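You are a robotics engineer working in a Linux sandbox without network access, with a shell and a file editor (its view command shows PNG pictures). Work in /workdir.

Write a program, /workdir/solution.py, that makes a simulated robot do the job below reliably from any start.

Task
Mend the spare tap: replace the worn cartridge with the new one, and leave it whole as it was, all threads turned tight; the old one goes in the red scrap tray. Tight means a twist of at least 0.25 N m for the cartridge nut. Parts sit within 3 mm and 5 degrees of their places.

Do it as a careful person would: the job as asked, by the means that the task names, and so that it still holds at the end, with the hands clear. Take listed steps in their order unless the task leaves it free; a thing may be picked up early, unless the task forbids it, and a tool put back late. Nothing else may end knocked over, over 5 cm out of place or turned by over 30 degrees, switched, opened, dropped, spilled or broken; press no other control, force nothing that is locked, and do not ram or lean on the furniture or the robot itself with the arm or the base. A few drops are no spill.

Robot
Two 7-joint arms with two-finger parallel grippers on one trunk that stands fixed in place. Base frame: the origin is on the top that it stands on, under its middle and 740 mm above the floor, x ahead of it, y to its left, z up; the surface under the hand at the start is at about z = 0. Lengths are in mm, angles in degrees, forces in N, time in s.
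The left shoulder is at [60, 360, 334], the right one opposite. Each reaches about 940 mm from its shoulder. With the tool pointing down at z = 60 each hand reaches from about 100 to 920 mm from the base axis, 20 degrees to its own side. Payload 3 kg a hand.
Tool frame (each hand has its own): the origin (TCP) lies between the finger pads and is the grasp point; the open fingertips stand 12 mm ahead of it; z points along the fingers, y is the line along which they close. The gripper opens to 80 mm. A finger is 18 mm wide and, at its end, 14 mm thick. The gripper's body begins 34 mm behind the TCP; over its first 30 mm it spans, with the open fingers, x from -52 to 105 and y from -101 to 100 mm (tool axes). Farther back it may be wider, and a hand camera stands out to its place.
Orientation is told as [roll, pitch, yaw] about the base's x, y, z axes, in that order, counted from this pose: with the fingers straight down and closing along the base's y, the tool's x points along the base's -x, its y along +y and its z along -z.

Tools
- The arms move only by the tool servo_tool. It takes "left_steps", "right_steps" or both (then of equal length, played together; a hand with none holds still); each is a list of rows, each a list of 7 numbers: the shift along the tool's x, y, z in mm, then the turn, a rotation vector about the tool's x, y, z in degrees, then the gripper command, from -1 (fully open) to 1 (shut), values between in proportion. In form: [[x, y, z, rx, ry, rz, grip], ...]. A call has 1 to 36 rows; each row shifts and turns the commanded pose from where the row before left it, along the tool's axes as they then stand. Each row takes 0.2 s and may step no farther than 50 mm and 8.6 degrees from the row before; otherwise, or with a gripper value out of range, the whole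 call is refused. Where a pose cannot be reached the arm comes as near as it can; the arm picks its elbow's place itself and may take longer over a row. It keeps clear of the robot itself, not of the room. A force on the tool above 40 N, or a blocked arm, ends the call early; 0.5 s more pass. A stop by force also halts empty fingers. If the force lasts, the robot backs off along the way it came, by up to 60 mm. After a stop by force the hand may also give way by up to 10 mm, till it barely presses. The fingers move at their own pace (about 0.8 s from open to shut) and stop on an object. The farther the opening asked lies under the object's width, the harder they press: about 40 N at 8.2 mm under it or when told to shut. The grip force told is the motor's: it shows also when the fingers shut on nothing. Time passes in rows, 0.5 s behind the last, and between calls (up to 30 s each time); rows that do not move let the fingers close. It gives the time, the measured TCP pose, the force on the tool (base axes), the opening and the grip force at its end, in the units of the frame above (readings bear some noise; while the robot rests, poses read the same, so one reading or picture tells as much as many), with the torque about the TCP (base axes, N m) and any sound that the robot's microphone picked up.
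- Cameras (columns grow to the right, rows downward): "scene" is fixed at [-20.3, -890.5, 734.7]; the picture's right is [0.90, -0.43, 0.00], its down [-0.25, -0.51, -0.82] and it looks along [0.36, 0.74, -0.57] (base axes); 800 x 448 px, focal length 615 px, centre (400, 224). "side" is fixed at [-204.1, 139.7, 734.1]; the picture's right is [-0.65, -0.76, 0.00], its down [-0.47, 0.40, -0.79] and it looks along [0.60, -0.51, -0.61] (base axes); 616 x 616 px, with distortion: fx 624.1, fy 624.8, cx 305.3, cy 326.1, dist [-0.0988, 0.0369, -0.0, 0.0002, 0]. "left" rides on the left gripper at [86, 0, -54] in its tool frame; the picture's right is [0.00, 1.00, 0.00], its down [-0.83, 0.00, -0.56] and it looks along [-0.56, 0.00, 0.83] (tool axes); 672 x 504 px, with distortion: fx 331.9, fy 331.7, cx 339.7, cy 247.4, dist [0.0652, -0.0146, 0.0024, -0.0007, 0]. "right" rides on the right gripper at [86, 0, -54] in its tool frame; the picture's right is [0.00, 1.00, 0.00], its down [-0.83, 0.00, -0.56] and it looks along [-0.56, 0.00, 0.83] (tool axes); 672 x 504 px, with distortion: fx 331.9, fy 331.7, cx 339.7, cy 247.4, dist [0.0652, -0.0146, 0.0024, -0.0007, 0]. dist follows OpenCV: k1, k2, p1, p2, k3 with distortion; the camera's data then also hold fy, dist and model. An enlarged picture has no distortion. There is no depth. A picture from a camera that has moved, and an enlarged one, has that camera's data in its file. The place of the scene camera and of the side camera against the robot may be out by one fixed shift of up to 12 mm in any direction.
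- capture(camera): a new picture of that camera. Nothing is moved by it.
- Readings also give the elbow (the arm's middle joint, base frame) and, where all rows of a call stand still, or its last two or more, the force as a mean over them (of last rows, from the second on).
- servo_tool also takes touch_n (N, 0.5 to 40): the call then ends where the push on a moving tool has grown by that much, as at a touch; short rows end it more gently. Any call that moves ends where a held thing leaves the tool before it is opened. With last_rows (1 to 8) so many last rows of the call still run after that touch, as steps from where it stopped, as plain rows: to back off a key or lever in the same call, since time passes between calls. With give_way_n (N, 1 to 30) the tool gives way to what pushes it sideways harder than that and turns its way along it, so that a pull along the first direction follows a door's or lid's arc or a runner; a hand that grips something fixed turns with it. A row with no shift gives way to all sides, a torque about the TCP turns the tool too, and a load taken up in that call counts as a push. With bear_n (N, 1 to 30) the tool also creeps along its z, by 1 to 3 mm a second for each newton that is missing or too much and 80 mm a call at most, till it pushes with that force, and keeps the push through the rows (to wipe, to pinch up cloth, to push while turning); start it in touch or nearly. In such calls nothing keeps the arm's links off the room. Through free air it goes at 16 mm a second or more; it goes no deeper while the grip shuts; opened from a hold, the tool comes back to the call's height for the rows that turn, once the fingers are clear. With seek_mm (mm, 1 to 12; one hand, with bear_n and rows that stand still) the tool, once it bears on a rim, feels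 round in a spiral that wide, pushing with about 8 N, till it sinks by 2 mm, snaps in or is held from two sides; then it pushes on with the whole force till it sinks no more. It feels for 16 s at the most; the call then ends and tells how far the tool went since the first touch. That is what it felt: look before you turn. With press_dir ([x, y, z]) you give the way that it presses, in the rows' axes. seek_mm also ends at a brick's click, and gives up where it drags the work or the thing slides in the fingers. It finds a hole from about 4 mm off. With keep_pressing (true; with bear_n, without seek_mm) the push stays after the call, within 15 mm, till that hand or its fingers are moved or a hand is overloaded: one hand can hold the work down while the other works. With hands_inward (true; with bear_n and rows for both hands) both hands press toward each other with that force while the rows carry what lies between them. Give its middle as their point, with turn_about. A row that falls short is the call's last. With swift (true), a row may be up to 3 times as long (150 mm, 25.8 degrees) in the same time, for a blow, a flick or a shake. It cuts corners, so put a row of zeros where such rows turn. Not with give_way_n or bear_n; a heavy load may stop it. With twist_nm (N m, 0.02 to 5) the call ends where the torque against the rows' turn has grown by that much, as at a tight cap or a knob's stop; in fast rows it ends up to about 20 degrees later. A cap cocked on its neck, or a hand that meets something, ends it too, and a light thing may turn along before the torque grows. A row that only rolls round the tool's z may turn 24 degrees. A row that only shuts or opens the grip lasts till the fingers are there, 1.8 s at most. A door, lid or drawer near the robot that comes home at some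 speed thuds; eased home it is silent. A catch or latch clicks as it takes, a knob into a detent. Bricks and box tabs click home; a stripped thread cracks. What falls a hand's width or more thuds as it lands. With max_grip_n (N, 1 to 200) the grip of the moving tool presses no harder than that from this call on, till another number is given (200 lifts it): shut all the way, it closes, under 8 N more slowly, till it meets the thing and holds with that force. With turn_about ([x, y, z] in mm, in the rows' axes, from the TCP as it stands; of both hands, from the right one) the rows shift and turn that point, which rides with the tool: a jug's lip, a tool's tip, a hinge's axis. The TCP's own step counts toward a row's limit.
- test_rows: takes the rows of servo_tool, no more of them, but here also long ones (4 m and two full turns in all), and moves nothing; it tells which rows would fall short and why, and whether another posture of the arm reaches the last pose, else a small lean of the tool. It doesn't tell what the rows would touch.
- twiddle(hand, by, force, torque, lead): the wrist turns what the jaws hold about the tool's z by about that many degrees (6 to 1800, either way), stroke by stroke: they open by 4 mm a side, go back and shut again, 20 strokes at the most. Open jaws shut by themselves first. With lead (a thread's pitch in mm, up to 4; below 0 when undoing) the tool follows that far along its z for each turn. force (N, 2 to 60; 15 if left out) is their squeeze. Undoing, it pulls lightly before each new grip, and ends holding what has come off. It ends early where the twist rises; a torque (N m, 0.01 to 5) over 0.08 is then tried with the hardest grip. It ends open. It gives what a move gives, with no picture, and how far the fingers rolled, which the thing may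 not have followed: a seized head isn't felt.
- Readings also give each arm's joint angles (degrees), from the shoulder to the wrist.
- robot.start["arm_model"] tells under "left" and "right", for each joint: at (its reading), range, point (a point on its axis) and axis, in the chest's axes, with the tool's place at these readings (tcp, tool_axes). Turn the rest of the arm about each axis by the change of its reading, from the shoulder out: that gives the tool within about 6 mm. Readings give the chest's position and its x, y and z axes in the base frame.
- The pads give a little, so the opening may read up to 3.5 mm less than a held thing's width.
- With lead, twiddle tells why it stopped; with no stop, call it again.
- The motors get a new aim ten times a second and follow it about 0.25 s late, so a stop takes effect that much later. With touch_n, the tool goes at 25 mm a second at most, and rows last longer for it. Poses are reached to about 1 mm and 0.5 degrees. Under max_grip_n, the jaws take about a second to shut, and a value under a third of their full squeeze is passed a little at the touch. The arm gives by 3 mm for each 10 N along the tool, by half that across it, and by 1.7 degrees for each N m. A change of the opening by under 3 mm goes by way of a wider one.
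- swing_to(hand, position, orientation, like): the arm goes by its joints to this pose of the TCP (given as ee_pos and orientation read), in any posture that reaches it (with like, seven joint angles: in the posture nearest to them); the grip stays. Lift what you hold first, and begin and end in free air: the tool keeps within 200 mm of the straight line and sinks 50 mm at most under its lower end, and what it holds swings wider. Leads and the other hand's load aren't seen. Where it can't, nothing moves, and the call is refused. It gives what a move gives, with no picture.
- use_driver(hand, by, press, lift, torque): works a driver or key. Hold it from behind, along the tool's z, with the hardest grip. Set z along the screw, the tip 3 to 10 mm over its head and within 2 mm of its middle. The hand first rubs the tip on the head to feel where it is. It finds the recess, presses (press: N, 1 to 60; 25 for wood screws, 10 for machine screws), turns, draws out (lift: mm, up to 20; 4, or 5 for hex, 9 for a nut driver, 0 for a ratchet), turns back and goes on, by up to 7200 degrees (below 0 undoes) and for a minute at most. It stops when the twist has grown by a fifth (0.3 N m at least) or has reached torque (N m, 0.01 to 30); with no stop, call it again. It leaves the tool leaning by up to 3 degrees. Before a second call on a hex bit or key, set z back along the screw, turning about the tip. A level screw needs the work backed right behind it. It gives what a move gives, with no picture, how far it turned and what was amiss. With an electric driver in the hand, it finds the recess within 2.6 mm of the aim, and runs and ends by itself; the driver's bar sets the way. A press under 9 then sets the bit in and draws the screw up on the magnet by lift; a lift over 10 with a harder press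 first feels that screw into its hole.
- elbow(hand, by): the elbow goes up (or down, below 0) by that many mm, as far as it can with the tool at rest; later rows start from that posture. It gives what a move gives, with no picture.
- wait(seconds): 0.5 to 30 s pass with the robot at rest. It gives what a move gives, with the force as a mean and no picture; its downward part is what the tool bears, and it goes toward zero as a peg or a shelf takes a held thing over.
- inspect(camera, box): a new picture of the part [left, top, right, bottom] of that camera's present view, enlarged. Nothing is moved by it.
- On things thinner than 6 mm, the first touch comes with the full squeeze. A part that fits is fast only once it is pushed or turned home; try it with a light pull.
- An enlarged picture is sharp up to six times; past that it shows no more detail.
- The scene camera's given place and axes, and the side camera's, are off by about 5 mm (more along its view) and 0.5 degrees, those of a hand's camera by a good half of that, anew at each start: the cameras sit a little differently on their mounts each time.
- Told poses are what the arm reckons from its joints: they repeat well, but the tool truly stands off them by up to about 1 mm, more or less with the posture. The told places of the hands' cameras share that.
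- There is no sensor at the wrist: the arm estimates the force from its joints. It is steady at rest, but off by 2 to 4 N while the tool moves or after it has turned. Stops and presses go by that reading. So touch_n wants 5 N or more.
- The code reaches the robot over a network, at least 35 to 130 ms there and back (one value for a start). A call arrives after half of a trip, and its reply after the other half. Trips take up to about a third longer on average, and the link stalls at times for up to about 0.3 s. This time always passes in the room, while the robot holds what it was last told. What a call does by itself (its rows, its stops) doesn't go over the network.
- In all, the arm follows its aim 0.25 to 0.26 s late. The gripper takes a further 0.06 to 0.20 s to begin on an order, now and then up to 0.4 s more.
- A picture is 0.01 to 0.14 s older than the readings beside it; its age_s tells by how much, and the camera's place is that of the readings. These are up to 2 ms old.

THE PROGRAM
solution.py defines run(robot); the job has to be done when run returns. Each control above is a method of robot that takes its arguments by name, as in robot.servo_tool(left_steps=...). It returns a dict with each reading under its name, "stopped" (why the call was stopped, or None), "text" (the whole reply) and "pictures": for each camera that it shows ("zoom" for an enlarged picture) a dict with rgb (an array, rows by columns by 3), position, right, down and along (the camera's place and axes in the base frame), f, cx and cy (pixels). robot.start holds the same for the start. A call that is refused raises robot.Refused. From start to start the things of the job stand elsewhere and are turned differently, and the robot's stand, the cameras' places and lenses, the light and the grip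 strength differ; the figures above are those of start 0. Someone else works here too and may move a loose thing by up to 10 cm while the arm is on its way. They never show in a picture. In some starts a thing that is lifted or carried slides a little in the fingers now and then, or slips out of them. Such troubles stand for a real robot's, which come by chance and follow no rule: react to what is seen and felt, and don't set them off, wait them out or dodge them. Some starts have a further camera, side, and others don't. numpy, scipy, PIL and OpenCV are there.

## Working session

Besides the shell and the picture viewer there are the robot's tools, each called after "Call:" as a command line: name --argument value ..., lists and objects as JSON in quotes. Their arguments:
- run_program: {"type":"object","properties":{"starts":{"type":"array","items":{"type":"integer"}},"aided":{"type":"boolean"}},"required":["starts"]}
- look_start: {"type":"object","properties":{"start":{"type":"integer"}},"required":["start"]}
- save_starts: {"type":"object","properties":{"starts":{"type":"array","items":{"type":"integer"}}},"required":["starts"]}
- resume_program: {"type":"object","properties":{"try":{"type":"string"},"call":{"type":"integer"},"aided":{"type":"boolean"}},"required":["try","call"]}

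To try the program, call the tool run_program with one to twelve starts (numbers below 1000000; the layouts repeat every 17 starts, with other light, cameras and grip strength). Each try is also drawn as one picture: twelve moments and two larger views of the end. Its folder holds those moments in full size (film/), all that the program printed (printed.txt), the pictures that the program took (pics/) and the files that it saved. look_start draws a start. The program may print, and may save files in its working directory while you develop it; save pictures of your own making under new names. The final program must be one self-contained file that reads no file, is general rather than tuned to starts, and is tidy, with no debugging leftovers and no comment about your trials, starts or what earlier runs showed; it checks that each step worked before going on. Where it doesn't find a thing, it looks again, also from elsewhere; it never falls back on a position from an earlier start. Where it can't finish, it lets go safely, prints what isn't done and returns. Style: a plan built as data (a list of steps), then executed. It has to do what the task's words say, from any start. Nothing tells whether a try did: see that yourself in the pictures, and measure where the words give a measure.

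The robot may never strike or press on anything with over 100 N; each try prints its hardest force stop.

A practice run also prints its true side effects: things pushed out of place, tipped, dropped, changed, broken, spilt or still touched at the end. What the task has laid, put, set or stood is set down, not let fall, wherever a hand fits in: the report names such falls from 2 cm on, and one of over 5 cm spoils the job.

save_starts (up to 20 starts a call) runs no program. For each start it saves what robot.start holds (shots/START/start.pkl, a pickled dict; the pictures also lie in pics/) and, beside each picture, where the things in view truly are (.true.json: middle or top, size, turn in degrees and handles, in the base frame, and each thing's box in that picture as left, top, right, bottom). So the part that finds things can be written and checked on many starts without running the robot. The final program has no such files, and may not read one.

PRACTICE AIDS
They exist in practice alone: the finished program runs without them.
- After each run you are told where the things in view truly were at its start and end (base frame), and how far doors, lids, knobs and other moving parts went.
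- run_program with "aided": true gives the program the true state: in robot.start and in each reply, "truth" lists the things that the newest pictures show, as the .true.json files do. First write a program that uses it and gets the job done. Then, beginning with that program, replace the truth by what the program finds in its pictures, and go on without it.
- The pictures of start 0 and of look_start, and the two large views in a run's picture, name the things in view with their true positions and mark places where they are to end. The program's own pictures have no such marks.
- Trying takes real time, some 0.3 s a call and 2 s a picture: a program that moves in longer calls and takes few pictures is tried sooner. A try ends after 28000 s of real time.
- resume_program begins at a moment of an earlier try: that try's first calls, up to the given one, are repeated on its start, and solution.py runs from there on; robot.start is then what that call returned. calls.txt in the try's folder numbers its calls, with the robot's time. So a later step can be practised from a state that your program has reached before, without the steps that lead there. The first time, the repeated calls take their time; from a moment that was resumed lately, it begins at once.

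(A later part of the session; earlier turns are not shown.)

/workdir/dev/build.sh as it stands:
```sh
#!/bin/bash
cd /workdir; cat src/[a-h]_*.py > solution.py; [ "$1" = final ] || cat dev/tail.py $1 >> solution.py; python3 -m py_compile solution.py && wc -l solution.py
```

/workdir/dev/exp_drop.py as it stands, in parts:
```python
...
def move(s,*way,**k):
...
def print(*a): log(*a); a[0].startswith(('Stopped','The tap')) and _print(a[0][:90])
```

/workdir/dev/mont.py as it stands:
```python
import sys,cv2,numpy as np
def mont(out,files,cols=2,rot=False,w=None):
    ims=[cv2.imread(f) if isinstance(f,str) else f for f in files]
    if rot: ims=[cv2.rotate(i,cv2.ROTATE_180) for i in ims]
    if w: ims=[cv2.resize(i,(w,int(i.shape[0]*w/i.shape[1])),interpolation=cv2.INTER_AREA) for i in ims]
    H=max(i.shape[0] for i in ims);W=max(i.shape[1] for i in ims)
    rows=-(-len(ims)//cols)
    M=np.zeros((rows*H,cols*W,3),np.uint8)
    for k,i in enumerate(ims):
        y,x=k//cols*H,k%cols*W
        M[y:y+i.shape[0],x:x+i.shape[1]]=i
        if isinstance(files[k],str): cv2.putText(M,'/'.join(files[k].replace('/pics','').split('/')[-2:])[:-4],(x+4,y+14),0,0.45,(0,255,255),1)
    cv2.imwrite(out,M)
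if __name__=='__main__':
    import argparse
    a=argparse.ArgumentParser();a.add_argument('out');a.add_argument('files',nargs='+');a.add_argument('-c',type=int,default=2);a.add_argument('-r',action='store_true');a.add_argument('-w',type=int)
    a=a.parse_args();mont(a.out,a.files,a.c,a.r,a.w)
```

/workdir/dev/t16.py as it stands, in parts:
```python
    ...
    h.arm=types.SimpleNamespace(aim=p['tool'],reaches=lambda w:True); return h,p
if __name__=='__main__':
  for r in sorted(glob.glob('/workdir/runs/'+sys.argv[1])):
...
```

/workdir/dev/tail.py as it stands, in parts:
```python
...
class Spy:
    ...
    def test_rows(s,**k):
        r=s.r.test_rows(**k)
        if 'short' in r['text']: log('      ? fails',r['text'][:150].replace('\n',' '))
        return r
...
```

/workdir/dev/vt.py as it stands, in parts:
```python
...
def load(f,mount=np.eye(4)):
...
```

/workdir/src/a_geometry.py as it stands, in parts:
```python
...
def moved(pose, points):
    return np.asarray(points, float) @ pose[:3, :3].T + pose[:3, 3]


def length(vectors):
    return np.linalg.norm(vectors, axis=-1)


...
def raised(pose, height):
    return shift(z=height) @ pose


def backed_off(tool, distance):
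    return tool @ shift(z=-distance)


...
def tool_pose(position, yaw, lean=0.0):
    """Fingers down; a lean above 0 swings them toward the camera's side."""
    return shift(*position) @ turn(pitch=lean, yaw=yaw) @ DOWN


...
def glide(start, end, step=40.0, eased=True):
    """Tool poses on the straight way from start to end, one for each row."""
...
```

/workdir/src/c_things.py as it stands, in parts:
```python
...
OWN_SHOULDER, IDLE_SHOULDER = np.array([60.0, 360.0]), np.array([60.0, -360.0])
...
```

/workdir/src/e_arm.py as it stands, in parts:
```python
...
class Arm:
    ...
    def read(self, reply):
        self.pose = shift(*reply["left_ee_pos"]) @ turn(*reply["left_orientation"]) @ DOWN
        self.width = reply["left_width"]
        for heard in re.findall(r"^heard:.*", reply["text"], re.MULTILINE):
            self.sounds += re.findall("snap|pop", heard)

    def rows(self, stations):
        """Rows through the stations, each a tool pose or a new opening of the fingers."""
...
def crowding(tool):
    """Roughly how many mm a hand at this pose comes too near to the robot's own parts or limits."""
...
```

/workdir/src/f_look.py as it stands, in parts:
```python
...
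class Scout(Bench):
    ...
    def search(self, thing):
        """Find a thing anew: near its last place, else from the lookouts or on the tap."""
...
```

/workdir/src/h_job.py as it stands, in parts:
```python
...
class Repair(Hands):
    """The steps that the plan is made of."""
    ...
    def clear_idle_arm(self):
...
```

```bash
cd /workdir; for s in 2 3; do echo "=== $s"; grep -v "^      [.?]" runs/025_start$s/log.txt | grep -v "picture\|still\|tray \[\|locate.*OK\|seat" | cut -c1-120 | uniq -c | sed -n '8,60p'; grep -n "stopped\|force" runs/025_start$s/log.txt | grep -v touch_n | grep -v twist | cut -c1-250 | head -5; done; ls runs/025_start2
```

```text
=== 2
      1 pull the lever off
      1   lever: TEST DROP at [216. -89. 142.]
      1    locate lever NO [240.8, -105.7, 30.4] yaw -15.3 tilt 91.2 share 0.36 ev -78 9.2s
      1    places lever [[203.0, 31.0, 20.0], [383.0, 51.0, 20.0], [407.0, 205.0, 20.0], [229.0, 231.0, 20.0]]
      1     found lever [202.7, 36.1, 0.0] yaw -4.1 tilt 0.0
      1 pull the dome off
      1   dome: TEST DROP at [217. -90. 173.]
      1    locate dome NO [234.6, -89.2, 20.3] yaw -63.5 tilt 49.2 share 0.36 ev -47 6.2s
      1    places dome [[34.0, 103.0, 20.0], [382.0, 51.0, 20.0], [242.0, 61.0, 20.0], [408.0, 203.0, 20.0], [228.0, 223.0, 20.0
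      1    locate dome NO [409.7, 73.2, 31.5] yaw -63.5 tilt 50.5 share 0.35 ev -54 5.9s
      1    locate dome NO [252.9, 82.0, 13.6] yaw -163.6 tilt 31.1 share 0.44 ev -4 6.4s
      1    locate dome NO [462.7, 200.3, 26.3] yaw 171.4 tilt 70.8 share 0.37 ev -45 5.9s
      1    locate dome NO [290.9, -191.6, 59.1] yaw -120.0 tilt 13.2 share 0.54 ev 56 2.5s
      1    places dome [[381.0, 52.0, 20.0], [251.0, 60.0, 20.0], [413.0, 208.0, 20.0], [489.0, 36.0, 20.0], [3.0, 78.0, 20.0], 
      1    locate dome NO [409.5, 73.6, 31.2] yaw -63.6 tilt 49.8 share 0.35 ev -53 5.7s
      1    locate dome NO [255.8, 78.5, 20.3] yaw -169.4 tilt 50.1 share 0.37 ev -47 6.4s
      1    locate dome NO [434.6, 206.0, 22.8] yaw -0.1 tilt 33.6 share 0.41 ev -24 5.8s
      1    locate dome NO [467.4, -6.3, 44.3] yaw -158.7 tilt 127.8 share 0.40 ev -44 6.2s
      1    places dome [[332.0, -211.0, 20.0], [316.0, 67.0, 20.0], [538.0, -23.0, 20.0], [242.0, 275.0, 20.0], [312.0, 277.0, 2
      1    locate dome NO [340.9, -201.0, 29.3] yaw -82.2 tilt 87.4 share 0.36 ev -31 6.1s
      1    locate dome NO [286.9, 10.9, 48.1] yaw -94.2 tilt 110.8 share 0.36 ev -60 6.2s
      1    locate dome NO [580.5, -55.3, 26.3] yaw 171.3 tilt 71.8 share 0.52 ev 51 6.2s
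      1    places dome [[548.0, -327.0, 20.0], [538.0, -65.0, 20.0], [578.0, -219.0, 20.0], [326.0, 55.0, 20.0], [558.0, 33.0, 2
      1    locate dome NO [537.1, -40.7, 37.4] yaw 180.0 tilt 110.6 share 0.54 ev 88 6.0s
      1    locate dome NO [293.9, 55.9, 38.7] yaw -94.3 tilt 111.2 share 0.37 ev -57 5.7s
      1    locate dome NO [596.6, 62.6, 36.9] yaw 179.6 tilt 85.7 share 0.43 ev -6 6.1s
      1    locate dome NO [422.0, 8.9, 44.4] yaw -74.1 tilt 129.6 share 0.37 ev -73 6.3s
      1    places dome [[556.0, -241.0, 20.0], [650.0, -251.0, 20.0], [30.0, 105.0, 20.0], [650.0, -135.0, 20.0], [612.0, -83.0,
      1     found dome [35.8, 94.4, 0.0] yaw -0.0 tilt 0.0
      1 unscrew the cartridge nut
      1    hold cartridge nut [0.8, 0.8, -18.1] yaw -105.8 tilt 0.3
      1 put the worn cartridge in the scrap tray
      1    hold worn cartridge [0.6, 1.0, -61.3] yaw 0.0 tilt 0.1
      1 put the new cartridge in
      1   new cartridge: TEST DROP at [ 388. -247.  166.]
      1     found new cartridge [397.1, -274.5, 0.0] yaw -159.2 tilt 0.0
      1    hold new cartridge [-0.4, 0.3, -63.2] yaw 90.0 tilt 0.2
      1 screw the cartridge nut tight
      1    hold cartridge nut [0.3, 0.6, -19.9] yaw -105.1 tilt 0.2
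      1 press the dome on
      1    hold dome [-0.5, 0.2, -32.7] yaw -30.0 tilt 0.1
      1 press the lever on
      1    hold lever [4.1, 0.0, -16.1] yaw 134.3 tilt 15.1
      1 lift the hand clear and look the bench over
      1 The tap is mended.
      1 cpu 173.554238068
=== 3
      1 pull the lever off
      1    hold lever [0.4, 0.5, -16.9] yaw 45.2 tilt 0.1
      1 pull the dome off
      1   dome: stopped in row 13 (left hand): the held thing left the tool; the commanded pose is now the measured one
      1     found dome [136.5, -116.7, 0.0] yaw 0.0 tilt 0.0
      1 unscrew the cartridge nut
      1   cartridge nut: TEST DROP at [395. -80. 144.]
      1     found cartridge nut [390.6, -102.1, 0.0] yaw 0.0 tilt 0.0
      1 put the worn cartridge in the scrap tray
      1   worn cartridge: TEST DROP at [ 405. -179.  162.]
      1     found worn cartridge [388.5, -175.5, 18.4] yaw 31.9 tilt 65.2
      1   worn cartridge: the fingers did not shut on it
      1     found worn cartridge [397.7, -182.9, 22.7] yaw 21.0 tilt 82.5
      1    hold worn cartridge [0.0, -32.8, -4.2] yaw -1.8 tilt 90.0
      1   worn cartridge: the tray was not seen under it
      1    hold worn cartridge [0.1, -32.5, -4.6] yaw 1.2 tilt 90.0
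      1   worn cartridge: something is in its way
      1    hold worn cartridge [0.7, -32.8, -5.0] yaw 1.7 tilt 90.0
      1    locate worn cartridge NO [385.0, -156.1, 24.6] yaw -126.1 tilt 90.0 share 0.47 ev 10 0.5s
      1   worn cartridge: it is not where it was expected
      1     found worn cartridge [385.6, -155.2, 21.5] yaw 55.2 tilt 90.0
      1 put the new cartridge in
      1   new cartridge: stopped in row 3 (left hand): the held thing left the tool; the commanded pose is now the measured one
      1     found new cartridge [297.0, -112.9, 0.0] yaw 25.1 tilt 0.0
      1    hold new cartridge [0.4, -0.6, -62.7] yaw -180.0 tilt 0.1
      1 screw the cartridge nut tight
      1    hold cartridge nut [-0.7, 0.2, -18.3] yaw 75.0 tilt 0.3
      1 press the dome on
      1    hold dome [0.4, -0.5, -32.2] yaw 45.1 tilt 0.1
      1 press the lever on
      1    hold lever [0.1, -0.5, -15.5] yaw 136.0 tilt 0.0
      1 lift the hand clear and look the bench over
      1 The tap is mended.
      1 cpu 99.420569086
84:      . move move 13  [135.3, -100.4, 74.9] [0.1, 0.6, -44.9] lag [-149.1, 149.2, -99.6] F [-0.0, 1.0, -1.0] Tz 0.01 w 0.0 22.5 ['clock: 147.3', 'stopped in row 13 (left hand): the held thing left the tool; the commanded pose is now the']
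85:  dome: stopped in row 13 (left hand): the held thing left the tool; the commanded pose is now the measured one
326:      . move move 3  [305.9, -111.5, 109.2] [0.0, 0.1, -67.6] lag [0.0, -0.2, 17.1] F [0.0, -1.0, 1.0] Tz -0.16 w 0.0 23.0 ['clock: 530.3', 'stopped in row 3 (left hand): the held thing left the tool; the commanded pose is now the ']
327:  new cartridge: stopped in row 3 (left hand): the held thing left the tool; the commanded pose is now the measured one
calls.txt
clutter.npy
film
film.png
log.txt
pics
printed.txt
solution.py
v000_survey.pkl
v001_survey.pkl
v002_survey.pkl
v003_survey.pkl
v004_survey.pkl
v005_survey.pkl
v006_survey.pkl
v007_survey.pkl
v008_calib.pkl
v009_calib.pkl
v010_calib.pkl
v011_calib.pkl
v012_calib.pkl
v013_examine_new_cartridge.pkl
v014_examine_new_cartridge.pkl
v015_examine_new_cartridge.pkl
v016_bench.pkl
v017_confirm_lever.pkl
v018_bench.pkl
v019_examine_lever.pkl
v020_examine_lever.pkl
v021_examine_lever.pkl
v022_search_lever.pkl
v023_search_lever.pkl
v024_search_lever.pkl
v025_search_lever.pkl
v026_examine_lever.pkl
v027_examine_lever.pkl
v028_examine_lever.pkl
v029_bench.pkl
v030_confirm_dome.pkl
v031_bench.pkl
v032_examine_dome.pkl
v033_examine_dome.pkl
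v034_examine_dome.pkl
v035_search_dome.pkl
v036_search_dome.pkl
v037_search_dome.pkl
v038_search_dome.pkl
v039_examine_dome.pkl
v040_examine_dome.pkl
v041_examine_dome.pkl
v042_examine_dome.pkl
v043_examine_dome.pkl
v044_examine_dome.pkl
v045_examine_dome.pkl
v046_examine_dome.pkl
v047_examine_dome.pkl
v048_examine_dome.pkl
v049_examine_dome.pkl
v050_examine_dome.pkl
v051_examine_dome.pkl
v052_search_dome.pkl
v053_search_dome.pkl
v054_search_dome.pkl
v055_search_dome.pkl
v056_examine_dome.pkl
v057_examine_dome.pkl
v058_examine_dome.pkl
v059_examine_dome.pkl
v060_examine_dome.pkl
v061_examine_dome.pkl
v062_examine_dome.pkl
v063_examine_dome.pkl
v064_examine_dome.pkl
v065_examine_dome.pkl
v066_examine_dome.pkl
v067_examine_dome.pkl
v068_search_dome.pkl
v069_search_dome.pkl
v070_search_dome.pkl
v071_search_dome.pkl
v072_examine_dome.pkl
v073_examine_dome.pkl
v074_examine_dome.pkl
v075_examine_dome.pkl
v076_examine_dome.pkl
v077_examine_dome.pkl
v078_examine_dome.pkl
v079_examine_dome.pkl
v080_examine_dome.pkl
v081_search_dome.pkl
v082_search_dome.pkl
v083_search_dome.pkl
v084_search_dome.pkl
v085_examine_dome.pkl
v086_examine_dome.pkl
v087_examine_dome.pkl
v088_examine_dome.pkl
v089_examine_dome.pkl
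v090_examine_dome.pkl
v091_examine_dome.pkl
v092_examine_dome.pkl
v093_examine_dome.pkl
v094_examine_dome.pkl
v095_examine_dome.pkl
v096_examine_dome.pkl
v097_search_dome.pkl
v098_search_dome.pkl
v099_search_dome.pkl
v100_search_dome.pkl
v101_examine_dome.pkl
v102_examine_dome.pkl
v103_examine_dome.pkl
v104_bench.pkl
v105_confirm_cartridge_nut.pkl
v106_hold_cartridge_nut.pkl
v107_confirm_cartridge_nut.pkl
v108_bench.pkl
v109_confirm_worn_cartridge.pkl
v110_hold_worn_cartridge.pkl
v111_confirm_worn_cartridge.pkl
v112_bench.pkl
v113_confirm_new_cartridge.pkl
v114_bench.pkl
v115_examine_new_cartridge.pkl
v116_examine_new_cartridge.pkl
v117_examine_new_cartridge.pkl
v118_confirm_new_cartridge.pkl
v119_hold_new_cartridge.pkl
v120_confirm_new_cartridge.pkl
v121_bench.pkl
v122_confirm_cartridge_nut.pkl
v123_hold_cartridge_nut.pkl
v124_confirm_cartridge_nut.pkl
v125_bench.pkl
v126_confirm_dome.pkl
v127_hold_dome.pkl
v128_confirm_dome.pkl
v129_bench.pkl
v130_confirm_lever.pkl
v131_hold_lever.pkl
v132_confirm_lever.pkl
v133_bench.pkl
```

```bash
cd /workdir; for d in runs/*; do f=$d/log.txt; [ -f $f ] || f=$d/printed.txt; grep "left the tool" $f | grep "^      \." | while read l; do echo "$(basename $d) $(echo $l | cut -c1-70)"; done;  grep "left the tool" $f | grep -v "^      \." | cut -c1-30 | sed "s|^|      $(basename $d)|"; done; grep -n "stopped in\|force" runs/025_start2/log.txt | cut -c1-330 | grep -v "touch_n\|twist" | head
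```

```text
      010_start1stopped in row 9 (left hand): 
      011_start1go t 146.8 p [236.6, -198.9, 1
      014_start1go t 430.0 p [119.8, -159.0, 1
020_start23 . move go_to_first 9 [284.2, -56.6, 106.2] [-0.1, 0.0, -86.3] lag [-0.
      020_start23  worn cartridge: stopped in r
024_start18 . move go_to_first 11 [336.1, -289.2, 135.1] [-0.2, -0.3, 115.4] lag [
      024_start18  lever: stopped in row 10 (le
024_start37 . move go_to_first 13 [135.2, -100.5, 141.3] [-0.1, -0.2, -44.6] lag [
      024_start37  dome: stopped in row 12 (lef
024_start40 . move pick_up 4 [167.1, -160.5, 62.1] [0.1, 0.0, -50.3] lag [0.3, 0.2
      024_start40  dome: stopped in row 4 (left
024_start47 . move pick_up 4 [57.7, -121.2, 49.6] [-0.1, -0.1, -10.1] lag [0.4, -0
      024_start47  cartridge nut: stopped in ro
025_start13 . recover persist 3 [183.0, -249.5, 158.6] [0.1, 0.0, 180.0] lag [-0.4
025_start3 . move move 13 [135.3, -100.4, 74.9] [0.1, 0.6, -44.9] lag [-149.1, 14
025_start3 . move move 3 [305.9, -111.5, 109.2] [0.0, 0.1, -67.6] lag [0.0, -0.2,
      025_start3  dome: stopped in row 13 (lef
      025_start3  new cartridge: stopped in ro
```

```bash
cd /workdir; cat dev/vt.py; cat dev/t19.py; python3 - <<'E'
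import pickle,glob
last={}
for f in sorted(glob.glob('runs/025_start2/v*.pkl')):
    p=pickle.load(open(f,'rb'))
    for o in p['truth'] or []:
        if 'tap' in o['name'] or 'cartr' in o['name']: continue
        c=(tuple(o['centre']),o['yaw'])
        if last.get(o['name'])!=c: print(f[-25:],o['name'],c,o.get('size'),p['tool'][:3,3].round())
        last[o['name']]=c
E
```

```text
import glob,pickle,sys,time,types
CAST={}
src=''.join(open(f).read() for f in sorted(glob.glob('/workdir/src/[a-d]_*.py')))
exec(compile(src,'src','exec'))
sys.path.insert(0,'/workdir/dev')
from mont import mont
np.set_printoptions(precision=2,suppress=True,linewidth=180)
def load(f,mount=np.eye(4)):
    p=pickle.load(open(f,'rb')); ex=p.get('extra') or {}
    cam=types.SimpleNamespace(mount=mount,cast=p.get('cast'))
    v=View(cam,p,p['tool'],p.get('opening',ex.get('width',80) if 'hold' in p['tag'] else 80)); v.p=p; v.file=f
    if cam.cast is None:
        r=f.rsplit('/',1)[0]
        if r not in CAST:
            q=pickle.load(open(glob.glob(r+'/v000*')[0],'rb')); w=View(cam,q,q['tool'],80); CAST[r]=np.median(w.chroma[w.free==0],axis=0)
        cam.cast=CAST[r]
    v.truth={o['name']:o for o in p['truth'] or []}
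    return v
def views(run,pat,mount=np.eye(4)): return [load(f,mount) for f in sorted(glob.glob(f'{run}/v*{pat}*.pkl'))]
def runs(p): return sorted(glob.glob('/workdir/runs/'+p),key=lambda r:(r.split('_start')[0],int(r.split('start')[1])))
def lever_from(dots): return shift(*dots.mean(axis=0)-DOTS.mean(axis=0))@turn(yaw=bearing(dots[0]-dots[1])-90)
def draw(v,items,others=(),scale=1.5,gain=1.4,txt=None,crop=None):
    im=cv2.resize(np.clip(v.p['rgb'][:,:,::-1]*gain,0,255).astype(np.uint8),None,fx=scale,fy=scale,interpolation=cv2.INTER_CUBIC)
    for k,(sh,P) in enumerate(items):
        pts,_=v.outline(sh,P,[o for o in others if o[0] is not sh],2.0)
        for u in (v.pixels(pts)+.5)*scale-.5: cv2.circle(im,tuple(np.round(u*16).astype(int).tolist()),14,[(0,255,0),(0,0,255),(255,255,0),(255,0,255),(0,255,255)][k%5],-1,cv2.LINE_AA,4)
    cv2.putText(im,txt or v.file.split('start')[1][:-4],(4,22),0,.7,(0,255,255),2)
    return im
def ortho(v,frame,xs,ys,res=8,gain=1.5):
    gx,gy=np.meshgrid(np.arange(xs[0],xs[1],1/res),np.arange(ys[1],ys[0],-1/res))
    im=v.sample(np.clip(v.p['rgb'][:,:,::-1]*gain,0,255).astype(np.uint8),moved(frame,np.dstack([gx,gy,0*gx]))); ov=im.copy()
    for x in range(int(np.ceil(xs[0]/5)*5),xs[1],5): u=int((x-xs[0])*res); cv2.line(ov,(u,0),(u,9999),(255,255,0),1)
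    for y in range(int(np.ceil(ys[0]/5)*5),ys[1],5): u=int((ys[1]-y)*res); cv2.line(ov,(0,u),(9999,u),(255,255,0),1)
    im=cv2.addWeighted(im,.82,ov,.18,0)
    for x in range(int(np.ceil(xs[0]/10)*10),xs[1],10): cv2.putText(im,str(x),(int((x-xs[0])*res)+1,im.shape[0]-4),0,.4,(0,255,255))
    for y in range(int(np.ceil(ys[0]/10)*10),ys[1],10): cv2.putText(im,str(y),(1,int((ys[1]-y)*res)-1),0,.4,(0,255,255))
    return im
M=pickle.load(open('/workdir/dev/mounts.pkl','rb'))
NAMES={'new cartridge':NEW,'worn cartridge':WORN,'cartridge nut':NUT,'tap dome':DOME,'spare tap lever':LEVER,'scrap tray':TRAY}
BY={t.name.replace(' ','_'):t for t in NAMES.values()}
MID={NEW:(-1.5,0,33),WORN:(-1.5,0,33),NUT:(0,0,11.5),DOME:(0,0,22),LEVER:(27.6,0,12.6),TRAY:(0,0,12.5)}
def true_poses(v):
    out={}
    for o in v.p['truth'] or []:
        if o['name'] in NAMES:
            t=NAMES[o['name']]; P=shift(*o['centre'])@turn(yaw=o['yaw']+90)@shift(*-np.array(MID[t])); P[2,3]=o['foot_top_z'][0] if o['tilt']<3 else P[2,3]
            out[t]=P
    return out
def thing_of(v): return BY[v.file.split('/')[-1][:-4].split('_',2)[2]]
def scene(v,r,t): return [(TAP.shape,shift(z=-108)@M[r][1])]+[(k.shape,P) for k,P in true_poses(v).items() if k is not t]
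def crop(im,v,P,sh,half,scale):
    c=(v.pixels(moved(P,sh.middle))*scale).astype(int); h=int(half/v.pixel_size(P[:3,3])*scale)
    big=cv2.copyMakeBorder(im,3*h,3*h,3*h,3*h,0); o=big[c[1]+2*h:c[1]+4*h,c[0]+2*h:c[0]+4*h]
    return cv2.resize(o,(600,600),interpolation=cv2.INTER_AREA) if o.size else np.zeros((600,600,3),np.uint8)
def tile(v,sh,Ps,others=(),half=45,txt=''):
    sc=300/(half/v.pixel_size(Ps[0][:3,3]))
    im=crop(draw(v,[(sh,P) for P in Ps],others,scale=sc,gain=1.25,txt=' '),v,Ps[0],sh,half,sc)
    cv2.putText(im,v.file.split('start')[1][:-4]+' '+txt,(4,22),0,.7,(0,255,255),2); return im

FITS=[]
_bf=best_fit
def best_fit(*a):
    f=_bf(*a); FITS.append(f); return f
def colour_share(t,P,V): return np.concatenate([v.coloured_like(t)[v.patch(t.shape,P)*v.free>0] for v in V]).mean()
ALL={t.name:t for t in (TAP,TRAY,LEVER,DOME,NUT,WORN,NEW)}
def ld(f):
    f=glob.glob(f if f.startswith('/') else '/workdir/runs/'+f)[0]
    v=load(f,pickle.load(open(f,'rb'))['mount']); v.poses={ALL[k]:P for k,P in v.p['poses'].items()}; return v
def lds(pat): return [ld(f) for f in sorted(glob.glob('/workdir/runs/'+pat))]
exec(open('/workdir/dev/vt.py').read())
ims=[]
for r in sys.argv[2:]:
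    V=lds(r+'/v*survey*'); C=np.load(f'/workdir/runs/{r}/clutter.npy')
    s=1.6
    xs,ys=np.meshgrid(np.arange(-50,750,s),np.arange(250,-700,-s))
    g=np.dstack([xs,ys,0*xs]); acc=[]
    for v in V:
        im=v.sample(v.p['rgb'][:,:,::-1].astype(np.float32),g); im[~v.shows(g)]=np.nan; acc.append(im)
    im=np.clip(np.nan_to_num(np.nanmedian(acc,axis=0))*1.0,0,255).astype(np.uint8)
    for x in range(0,700,100): u=int((x+50)/s); cv2.line(im,(u,0),(u,999),(255,255,0),1); cv2.putText(im,str(x),(u+2,12),0,.45,(0,255,255))
    for y in range(-600,300,100): u=int((250-y)/s); cv2.line(im,(0,u),(999,u),(255,255,0),1); cv2.putText(im,str(y),(2,u-2),0,.45,(0,255,255))
    col=cv2.applyColorMap(np.clip((C[:,2]+20)*255/300,0,255).astype(np.uint8),cv2.COLORMAP_JET)[:,0]
    for p,c in zip(C,col): cv2.circle(im,(int((p[0]+50)/s),int((250-p[1])/s)),1,c.tolist(),-1)
    side=np.zeros((220,im.shape[1],3),np.uint8)
    for p,c in zip(C,col): cv2.circle(side,(int((p[0]+50)/s),int((310-p[2])/s)),1,c.tolist(),-1)
    cv2.line(side,(0,int(310/s)),(999,int(310/s)),(255,255,255),1)
    cv2.putText(im,r,(200,40),0,.7,(0,255,255),2)
    ims.append(np.vstack([im,side]))
cv2.imwrite(sys.argv[1],np.hstack(ims))Traceback (most recent call last):
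  File "<stdin>", line 7, in <module>
KeyError: 'centre'
```

```bash
cd /workdir; cat > dev/t23.py <<'E'
import pickle,glob,sys
last={}
for f in sorted(glob.glob('/workdir/runs/%s/v*.pkl'%sys.argv[1])):
    p=pickle.load(open(f,'rb'))
    for o in p['truth'] or []:
        if 'tap' in o['name'].split() or 'cartr' in o['name']: continue
        c=(tuple(o.get('centre') or o.get('top') or ()),o.get('yaw'))
        if last.get(o['name'])!=c: print(f.split('/')[-1],o['name'],c,o.get('size'),p['tool'][:3,3].round())
        last[o['name']]=c
E
python3 dev/t23.py 025_start2; cat runs/025_start2/printed.txt | tail -5; grep -v "? fails" runs/025_start2/log.txt | grep "stopped\|reach" | cut -c1-290 | grep -v "touch_n\|twist" | head
```

```text
v000_survey.pkl red scrap tray ((418.0, -59.0, 4.0), 108.0) [90.0, 90.0] [ 360. -150.  363.]
v000_survey.pkl scrap tray ((418.0, -59.0, 13.0), -72.0) [100.0, 100.0, 25.0] [ 360. -150.  363.]
v000_survey.pkl leaflet ((611.0, -219.0, 133.0), -93.0) [420.0, 193.0, 265.0] [ 360. -150.  363.]
v001_survey.pkl orange baby t-shirt ((315.0, 159.0, 23.0), None) None [301. -90. 361.]
v001_survey.pkl laundry tray ((405.0, 145.0, 18.0), -90.0) [235.0, 390.0, 35.0] [301. -90. 361.]
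v007_survey.pkl blue baby bottle ((350.0, -551.0, 53.0), -80.0) [52.0, 52.0, 105.0] [ 350. -250.  362.]
v007_survey.pkl yellow baby bottle ((260.0, -551.0, 53.0), -70.0) [52.0, 52.0, 105.0] [ 350. -250.  362.]
v007_survey.pkl pink baby bottle ((440.0, -551.0, 53.0), -105.0) [52.0, 52.0, 105.0] [ 350. -250.  362.]
v009_calib.pkl teal baby t-shirt ((489.0, 148.0, 25.0), None) None [ 286. -199.  193.]
v019_examine_lever.pkl orange baby t-shirt ((318.0, 175.0, 23.0), None) None [241. -87.  90.]
v019_examine_lever.pkl laundry tray ((408.0, 160.0, 18.0), -94.0) [235.0, 390.0, 35.0] [241. -87.  90.]
v019_examine_lever.pkl teal baby t-shirt ((492.0, 156.0, 25.0), None) None [241. -87.  90.]
v093_examine_dome.pkl leaflet ((602.0, -251.0, 133.0), -93.0) [420.0, 193.0, 265.0] [552.  32. 138.]
v115_examine_new_cartridge.pkl pink bottle collar ((190.0, -636.0, 10.0), -90.0) [49.0, 49.0, 20.0] [ 392. -254.   90.]
The tap is mended.
```

```bash
cd /workdir; grep -v "? fails" runs/025_start2/log.txt | awk '/picture 17 /,/picture 20 /' | cut -c1-200; echo ...; grep -v "? fails" runs/025_start2/log.txt | awk '/picture 87 /,/picture 94 /' | cut -c1-200; python3 dev/t19.py /workdir/dev/cl.png 025_start2 025_start12; python3 - <<'E'
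import pickle,glob
for n in (15,16,17,18,19,20):
    p=pickle.load(open(glob.glob('/workdir/runs/025_start2/v%03d*'%n)[0],'rb')); print(n,[(o['name'],o.get('centre')) for o in p['truth'] if 'laundry' in o['name']])
E
```

```text
   picture 17 confirm lever [([313.0, -200.0, 121.0], -90.0, 0)]
   locate lever OK [286.1, -199.3, 108.0] yaw 0.2 tilt 0.0 share 0.78 ev 134 0.6s
      . fingers grasp 1  [286.5, -199.2, 194.4] [0.0, -0.1, -44.9] lag [0.7, 0.1, 0.4] F [-0.0, -1.0, -1.0] Tz 0.1 w 58.0 0.1 ['clock: 113.0']
      . move move 2  [286.8, -199.3, 174.5] [0.0, 0.0, -44.9] lag [1.0, 0.0, -19.5] F [-1.0, -2.0, -1.0] Tz 0.07 w 58.0 0.0 ['clock: 114.0']
      . feel grasp 13 {'touch_n': 9} [287.3, -198.9, 124.9] [0.0, -0.1, -44.9] lag [1.2, 0.4, -49.1] F [-0.0, 0.0, -0.0] Tz -0.06 w 58.0 0.0 ['clock: 117.2']
      . fingers shut_on 1  [286.3, -199.6, 124.8] [-0.1, -0.1, -45.0] lag [0.2, -0.3, 0.8] F [-2.0, -1.0, -0.0] Tz -0.11 w 37.6 41.9 ['clock: 118.8', 'heard: pop']
      . move move 4  [286.7, -198.6, 159.6] [-0.1, -0.1, -45.0] lag [0.6, 0.7, 35.6] F [-0.0, 1.0, -2.0] Tz 0.0 w 37.6 42.0 ['clock: 120.2']
      . move move 7  [216.4, -88.7, 132.7] [-0.1, -0.1, -45.0] lag [-69.7, 110.5, -26.2] F [-1.0, 0.0, -1.0] Tz 0.08 w 37.6 41.7 ['clock: 122.5']
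      . move move 4  [216.4, -89.2, 142.6] [-0.1, 18.3, -45.1] lag [0.3, 0.2, 10.6] F [1.0, 1.0, -1.0] Tz -0.09 w 37.6 41.8 ['clock: 123.9']
      . fingers move 1  [216.2, -89.3, 142.2] [-0.1, 18.3, -45.1] lag [0.1, 0.2, 0.3] F [1.0, 1.0, 1.0] Tz -0.04 w 79.9 0.1 ['clock: 125.2', 'heard: thud']
      . fingers move 1  [216.2, -89.3, 142.2] [-0.1, 18.3, -45.1] lag [0.1, 0.2, 0.3] F [1.0, 1.0, 1.0] Tz -0.03 w 0.0 32.6 ['clock: 127.0']
  lever: TEST DROP at [216. -89. 142.]
      . recover persist 3  [216.2, -89.3, 142.2] [-0.1, 18.3, -45.1] lag [0.1, 0.2, 0.3] F [1.0, 1.0, 1.0] Tz -0.04 w 0.0 32.1 ['clock: 128.2']
      . fingers recover 1  [216.8, -88.8, 142.6] [-0.1, 18.3, -45.2] lag [0.7, 0.7, 0.7] F [0.0, 1.0, -0.0] Tz -0.06 w 57.8 0.1 ['clock: 129.4']
      . move move 5  [225.8, -98.2, 180.5] [-0.1, 18.3, -45.1] lag [9.7, -8.7, 38.6] F [1.0, 1.0, -2.0] Tz 0.09 w 57.8 0.2 ['clock: 131.0']
      . fingers recover 1  [225.8, -98.2, 180.4] [-0.1, 18.3, -45.1] lag [0.7, 0.2, 0.5] F [1.0, 1.0, -2.0] Tz 0.09 w 79.8 0.1 ['clock: 132.1']
      . move move 14  [438.9, -176.4, 362.3] [-0.1, 27.7, -45.0] lag [213.8, -78.0, 182.4] F [0.0, 0.0, -0.0] Tz 0.2 w 79.8 0.1 ['clock: 136.1']
   picture 18 bench [([230.0, 33.0, 13.0], -94.0, 0)]
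   tray [420.0, -56.0, 0.0] yaw 20.0 tilt 0.0
   still new cartridge True 0.64
      . move move 16  [241.2, -87.1, 90.1] [-0.1, -0.1, -24.0] lag [-198.8, 90.6, -272.0] F [2.0, 0.0, 2.0] Tz -0.04 w 79.8 0.1 ['clock: 140.2']
   picture 19 examine lever [([230.0, 33.0, 13.0], -94.0, 0)]
      . move move 23  [241.7, -87.4, 90.2] [0.2, 0.1, -123.6] lag [0.6, -0.0, 0.2] F [-2.0, 0.0, -1.0] Tz 0.17 w 79.8 0.1 ['clock: 145.6']
   picture 20 examine lever [([230.0, 33.0, 13.0], -94.0, 0)]
...
   picture 87 examine dome [([35.0, 94.0, 22.0], -91.0, 0)]
   locate dome NO [537.1, -40.7, 37.4] yaw 180.0 tilt 110.6 share 0.54 ev 88 6.0s
      . move move 36  [356.8, 25.0, 105.0] [0.8, 0.1, -58.0] lag [-180.9, 89.7, -75.1] F [-1.0, -1.0, 0.0] Tz 0.01 w 79.6 0.1 ['clock: 640.9']
      . move move 14  [320.4, 43.7, 88.9] [0.7, -0.4, -19.9] lag [-41.4, 8.8, -16.4] F [0.0, 0.0, 1.0] Tz -0.01 w 79.6 0.1 ['clock: 644.2']
   picture 88 examine dome [([35.0, 94.0, 22.0], -91.0, 0)]
      . move move 24  [320.8, 46.9, 89.0] [0.4, 1.2, -120.3] lag [-3.6, -5.8, -0.7] F [-2.0, -1.0, -1.0] Tz 0.07 w 79.6 0.1 ['clock: 649.8']
   picture 89 examine dome [([35.0, 94.0, 22.0], -91.0, 0)]
      . move move 24  [321.6, 48.1, 88.9] [-1.2, -0.1, 139.7] lag [-3.2, -5.7, -0.9] F [-2.0, -4.0, -0.0] Tz 0.03 w 79.6 0.1 ['clock: 655.3']
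   picture 90 examine dome [([35.0, 94.0, 22.0], -91.0, 0)]
   locate dome NO [293.9, 55.9, 38.7] yaw -94.3 tilt 111.2 share 0.37 ev -57 5.7s
      . move move 36  [550.7, 33.8, 136.4] [1.6, 0.3, -42.4] lag [225.7, -20.4, 46.6] F [-1.0, 1.0, 1.0] Tz -0.01 w 79.6 0.0 ['clock: 669.0']
      . move move 4  [553.9, 34.0, 137.0] [1.5, 0.0, -40.1] lag [-0.2, 0.3, 2.7] F [-2.0, 0.0, 1.0] Tz 0.04 w 79.6 0.0 ['clock: 670.4']
   picture 91 examine dome [([35.0, 94.0, 22.0], -91.0, 0)]
      . move move 23  [553.7, 33.0, 181.2] [-0.2, 1.1, -139.8] lag [-3.6, -0.7, 45.8] F [-2.0, -2.0, -0.0] Tz 0.1 w 79.6 0.0 ['clock: 675.7']
   picture 92 examine dome [([35.0, 94.0, 22.0], -91.0, 0)]
      . move move 23  [552.1, 32.5, 137.8] [-2.3, -1.0, 121.6] lag [-5.2, -1.0, -42.5] F [-2.0, -1.0, -0.0] Tz 0.14 w 79.6 0.0 ['clock: 681.1']
   picture 93 examine dome [([35.0, 94.0, 22.0], -91.0, 0)]
   locate dome NO [596.6, 62.6, 36.9] yaw 179.6 tilt 85.7 share 0.43 ev -6 6.1s
      . move move 36  [460.1, 36.1, 94.3] [2.3, 0.6, -51.9] lag [-97.1, 2.5, -41.1] F [-0.0, 1.0, 1.0] Tz 0.0 w 79.6 0.1 ['clock: 695.1']
      . move move 10  [449.5, 36.4, 90.2] [2.2, 0.0, -31.7] lag [-14.5, -4.2, -4.3] F [1.0, 0.0, 1.0] Tz -0.06 w 79.6 0.1 ['clock: 697.7']
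   picture 94 examine dome [([35.0, 94.0, 22.0], -91.0, 0)]
15 [('laundry tray', [405.0, 145.0, 18.0])]
16 []
17 [('laundry tray', [405.0, 145.0, 18.0])]
18 []
19 [('laundry tray', [408.0, 160.0, 18.0])]
20 [('laundry tray', [408.0, 160.0, 18.0])]/workdir/dev/t19.py:10: RuntimeWarning: All-NaN slice encountered
  im=np.clip(np.nan_to_num(np.nanmedian(acc,axis=0))*1.0,0,255).astype(np.uint8)
```

View /workdir/dev/cl.png

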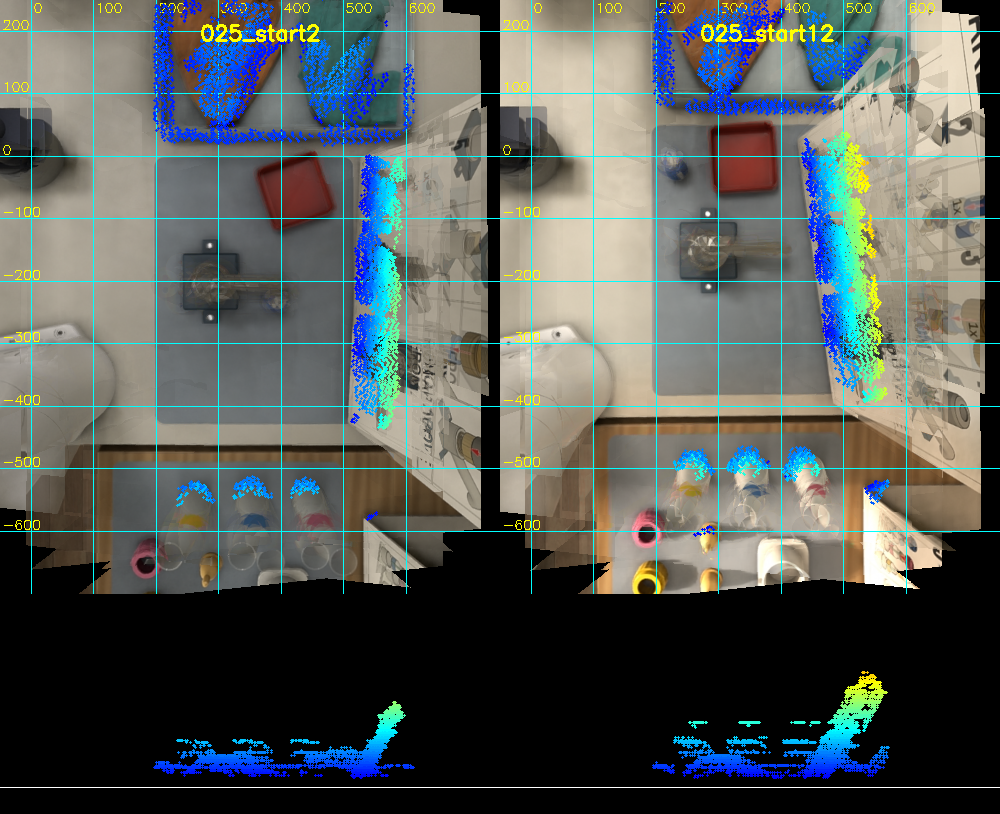

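```bash
cd /workdir; cat > dev/exp_reach.py <<'E'

def run(robot):
    j=Repair(robot); j.clear_idle_arm(); a=j.arm
    a.move(tool_pose((230,-100,330),-90))
    out=[]
    rng=np.random.default_rng(int(robot.start['pictures']['left']['rgb'].sum()))
    for n in range(900):
        x,y=rng.uniform(0,480),rng.uniform(-470,150); yaw=rng.uniform(-295,65); lean=rng.choice([-1,1])*rng.uniform(0,1)**.5*58
        T=tool_pose((x,y,rng.uniform(25,45)),yaw,lean)
        if length(T[:2,3])<110 or length(T[:2,3]-IDLE_SHOULDER)<130: continue
        way=[raised(T,110),T,backed_off(T,70)]
        st=[]
        for s,e in zip([a.aim,*way],way): st+=glide(s,e,eased=False)[::-6][::-1]
        try: txt=robot.test_rows(left_steps=a.rows(st)[0])['text']
        except robot.Refused as e: txt='short refused '+str(e)
        out.append((T,yaw,lean,len(st),txt))
    pickle.dump((out,robot.start['arm_model']),open('reach.pkl','wb'))
E
dev/build.sh dev/exp_reach.py
```

```text
1681 solution.py
```

Call:
run_program --starts '[1,2,3]' --aided true

```text
start 1: the program ran to its end; ended at 55 s after 724 calls; force stops 0; side effects: none; picture: runs/026_start1/film.png
truly, at the start (base frame, mm): new cartridge middle [255.0, -49.0, 33.0], turned -4.0 degrees; tap dome middle [235.0, -200.0, 84.0], turned -90.0 degrees; spare tap lever middle [263.0, -200.0, 121.0], turned -90.0 degrees; red scrap tray top [354.0, -112.0, 4.0], turned 164.0 degrees; leaflet middle [557.0, -234.0, 133.0], turned -91.0 degrees; pink baby bottle middle [390.0, -551.0, 53.0], turned -105.0 degrees; blue baby bottle middle [300.0, -551.0, 53.0], turned -80.0 degrees; yellow baby bottle middle [210.0, -551.0, 53.0], turned -70.0 degrees; scrap tray middle [354.0, -112.0, 13.0], turned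 -16.0 degrees; leaflet middle [574.0, -786.0, 133.0], turned -90.0 degrees; bottle nipple middle [235.0, -651.0, 19.0], turned -90.0 degrees
truly, at the end (base frame, mm): new cartridge middle [255.0, -49.0, 33.0], turned -4.0 degrees; tap dome middle [235.0, -200.0, 84.0], turned -90.0 degrees; spare tap lever middle [263.0, -200.0, 121.0], turned -90.0 degrees; red scrap tray top [354.0, -112.0, 4.0], turned 164.0 degrees; scrap tray middle [354.0, -112.0, 13.0], turned -16.0 degrees; orange baby t-shirt middle [265.0, 159.0, 23.0], its own corners (two of the hem, then the upper outer ends) [[268.0, 144.0, 9.0], [275.0, 162.0, 5.0], [207.0, 219.0, 5.0], [345.0, 164.0, 5.0]], the middle of its top edge [253.0, 59.0, 6.0], 29% lying open; laundry tray middle [355.0, 145.0, 18.0], turned -90.0 degrees; leaflet middle [557.0, -234.0, 133.0], turned -91.0 degrees; teal baby t-shirt middle [439.0, 148.0, 25.0], its own corners (two of the hem, then the upper outer ends) [[490.0, 208.0, 6.0], [484.0, 183.0, 5.0], [523.0, 130.0, 9.0], [423.0, 186.0, 10.0]], the middle of its top edge [391.0, 142.0, 9.0], 29% lying open

start 2: the program ran to its end; ended at 62 s after 721 calls; force stops 0; side effects: none; picture: runs/026_start2/film.png
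truly, at the start (base frame, mm): new cartridge middle [390.0, -227.0, 33.0], turned 108.0 degrees; tap dome middle [285.0, -200.0, 84.0], turned -90.0 degrees; spare tap lever middle [313.0, -200.0, 121.0], turned -90.0 degrees; red scrap tray top [418.0, -59.0, 4.0], turned 108.0 degrees; leaflet middle [611.0, -219.0, 133.0], turned -93.0 degrees; pink baby bottle middle [440.0, -551.0, 53.0], turned -105.0 degrees; blue baby bottle middle [350.0, -551.0, 53.0], turned -80.0 degrees; scrap tray middle [418.0, -59.0, 13.0], turned -72.0 degrees; yellow baby bottle middle [260.0, -551.0, 53.0], turned -70.0 degrees; teal baby t-shirt middle [489.0, 148.0, 25.0], its own corners (two of the hem, then the upper outer ends) [[540.0, 208.0, 6.0], [534.0, 183.0, 5.0], [573.0, 130.0, 9.0], [473.0, 186.0, 10.0]], the middle of its top edge [441.0, 142.0, 9.0], 29% lying open; laundry tray middle [405.0, 145.0, 18.0], turned -90.0 degrees
truly, at the end (base frame, mm): new cartridge middle [390.0, -227.0, 33.0], turned 108.0 degrees; tap dome middle [285.0, -200.0, 84.0], turned -90.0 degrees; spare tap lever middle [313.0, -200.0, 121.0], turned -90.0 degrees; red scrap tray top [418.0, -59.0, 4.0], turned 108.0 degrees; scrap tray middle [418.0, -59.0, 13.0], turned -72.0 degrees; orange baby t-shirt middle [315.0, 159.0, 23.0], its own corners (two of the hem, then the upper outer ends) [[318.0, 144.0, 9.0], [325.0, 162.0, 5.0], [257.0, 219.0, 5.0], [395.0, 164.0, 5.0]], the middle of its top edge [303.0, 59.0, 6.0], 29% lying open; laundry tray middle [405.0, 145.0, 18.0], turned -90.0 degrees

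start 3: the program ran to its end; ended at 82 s after 726 calls; force stops 0; side effects: none; picture: runs/026_start3/film.png
truly, at the start (base frame, mm): new cartridge middle [305.0, -112.0, 33.0], turned -67.0 degrees; tap dome middle [285.0, -250.0, 84.0], turned -90.0 degrees; spare tap lever middle [313.0, -250.0, 121.0], turned -90.0 degrees; red scrap tray top [403.0, -178.0, 4.0], turned 95.0 degrees; pink baby bottle middle [440.0, -601.0, 53.0], turned -105.0 degrees; blue baby bottle middle [350.0, -601.0, 53.0], turned -80.0 degrees; leaflet middle [592.0, -256.0, 133.0], turned -88.0 degrees; yellow baby bottle middle [260.0, -601.0, 53.0], turned -70.0 degrees; teal baby t-shirt middle [489.0, 98.0, 25.0], its own corners (two of the hem, then the upper outer ends) [[540.0, 158.0, 6.0], [534.0, 133.0, 5.0], [573.0, 80.0, 9.0], [473.0, 136.0, 10.0]], the middle of its top edge [441.0, 92.0, 9.0], 29% lying open; scrap tray middle [403.0, -178.0, 13.0], turned -85.0 degrees; laundry tray middle [405.0, 95.0, 18.0], turned -90.0 degrees; orange baby t-shirt middle [315.0, 109.0, 23.0], its own corners (two of the hem, then the upper outer ends) [[318.0, 94.0, 9.0], [325.0, 112.0, 5.0], [257.0, 169.0, 5.0], [395.0, 114.0, 5.0]], the middle of its top edge [303.0, 9.0, 6.0], 29% lying open
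truly, at the end (base frame, mm): new cartridge middle [305.0, -112.0, 33.0], turned -67.0 degrees; tap dome middle [285.0, -250.0, 84.0], turned -90.0 degrees; spare tap lever middle [313.0, -250.0, 121.0], turned -90.0 degrees; red scrap tray top [403.0, -178.0, 4.0], turned 95.0 degrees; scrap tray middle [403.0, -178.0, 13.0], turned -85.0 degrees; orange baby t-shirt middle [315.0, 109.0, 23.0], its own corners (two of the hem, then the upper outer ends) [[318.0, 94.0, 9.0], [325.0, 112.0, 5.0], [257.0, 169.0, 5.0], [395.0, 114.0, 5.0]], the middle of its top edge [303.0, 9.0, 6.0], 29% lying open; laundry tray middle [405.0, 95.0, 18.0], turned -90.0 degrees; teal baby t-shirt middle [489.0, 98.0, 25.0], its own corners (two of the hem, then the upper outer ends) [[540.0, 158.0, 6.0], [534.0, 133.0, 5.0], [573.0, 80.0, 9.0], [473.0, 136.0, 10.0]], the middle of its top edge [441.0, 92.0, 9.0], 29% lying open
```

```bash
cd /workdir; cat > dev/t24.py <<'E'
import glob,pickle,re,collections
exec(''.join(open(f).read() for f in sorted(glob.glob('/workdir/src/[a-e]_*.py'))))
D=[d for f in glob.glob('/workdir/runs/026*/reach.pkl') for d in pickle.load(open(f,'rb'))[0]]
def why(t):
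    if 'short' not in t: return 'ok'
    m=re.search(r'row \d+: ([^;(]*)',t); return m.group(1).strip() if m else t[:60]
if __name__=='__main__':
    print(collections.Counter(why(d[4]) for d in D))
    print(collections.Counter((why(d[4]),crowding(d[0])<10) for d in D))
    cols={'ok':(0,160,0),"the arm would meet the robot's body":(0,0,255),'the arm would meet the other arm':(255,0,0)}
    ims=[]
    for back in (0,280):
        im=np.full((800,700,3),255,np.uint8)
        px=lambda p:(int((p[0]+250)/1.4),int((400-p[1])/1.4))
        for v in range(-700,800,100):
            cv2.line(im,px((v,-900)),px((v,900)),(220,220,220)); cv2.line(im,px((-900,v)),px((900,v)),(220,220,220))
            cv2.putText(im,str(v),px((v,380)),0,.4,0); cv2.putText(im,str(v),px((-250,v)),0,.4,0)
        for T,yaw,lean,n,t in D:
            if back==0 and (why(t)=='ok' or crowding(T)>10): continue
            c=cols.get(why(t),(0,0,0))
            cv2.circle(im,px(moved(T,(0,0,-back))),3,c,-1)
            if back==0: cv2.line(im,px(T[:3,3]),px(moved(T,(0,0,-100))),c,1)
        ims.append(im)
    cv2.imwrite('/workdir/dev/reach.png',np.hstack(ims))
E
python3 dev/t24.py; python3 -c "
import pickle,glob
print(pickle.load(open(glob.glob('/workdir/runs/026*/reach.pkl')[0],'rb'))[1]['left'])"
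```

```text
Counter({'ok': 1258, "the arm would meet the robot's body": 291, 'the arm would meet the other arm': 282, 'the arm is stretched': 247, 'joint 4 at its end': 34, 'joint 7 at its end': 13, 'joint 5 at its end': 13, 'joint 2, 5 at its end': 5, 'joint 4, 5 at its end': 4, 'joint 5, 6 at its end': 3, 'joint 1, 5 at its end': 2, 'joint 2, 7 at its end': 2, 'joint 4, 6 at its end': 1, 'joint 1, 2, 5 at its end': 1, 'joint 5, 7 at its end': 1, 'joint 6 at its end': 1, 'joint 2, 4 at its end': 1})
Counter({('ok', True): 1019, ('the arm would meet the other arm', np.False_): 263, ('ok', np.False_): 239, ('the arm is stretched', np.False_): 228, ("the arm would meet the robot's body", np.False_): 154, ("the arm would meet the robot's body", True): 137, ('joint 4 at its end', True): 30, ('the arm is stretched', True): 19, ('the arm would meet the other arm', np.True_): 19, ('joint 7 at its end', np.False_): 13, ('joint 5 at its end', True): 12, ('joint 2, 5 at its end', True): 5, ('joint 4 at its end', np.False_): 4, ('joint 4, 5 at its end', np.True_): 3, ('joint 5, 6 at its end', np.False_): 3, ('joint 1, 5 at its end', True): 2, ('joint 2, 7 at its end', np.False_): 2, ('joint 4, 5 at its end', np.False_): 1, ('joint 5 at its end', np.False_): 1, ('joint 4, 6 at its end', True): 1, ('joint 1, 2, 5 at its end', True): 1, ('joint 5, 7 at its end', True): 1, ('joint 6 at its end', True): 1, ('joint 2, 4 at its end', True): 1})
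{'at': [38.36, 4.54, 5.72, 103.01, -0.49, 72.46, 44.16], 'range': [[-164.0, 164.0], [-99.0, 99.0], [-164.0, 164.0], [6.0, 174.0], [-164.0, 164.0], [-33.0, 179.0], [-209.0, 119.0]], 'point': [[60.0, 360.0, 0.0], [60.0, 360.0, 0.0], [79.6, 344.5, 315.0], [138.7, 287.2, 308.5], [419.5, 15.1, 271.6], [419.5, 15.1, 271.6], [482.6, -46.2, 164.6]], 'axis': [[0.0, 0.0, -1.0], [0.6206, 0.7842, 0.0], [-0.0621, 0.0492, -0.9969], [0.6953, 0.7187, -0.0079], [-0.6837, 0.6648, 0.3012], [0.6972, 0.7169, 0.0003], [-0.0004, 0.0, 1.0]], 'slides': [False, False, False, False, False, False, False], 'tcp': [482.7, -46.2, 64.6], 'tool_axes': [[-1.0, 0.0008, -0.0004], [0.0008, 1.0, 0.0], [0.0004, 0.0, -1.0]]}
```

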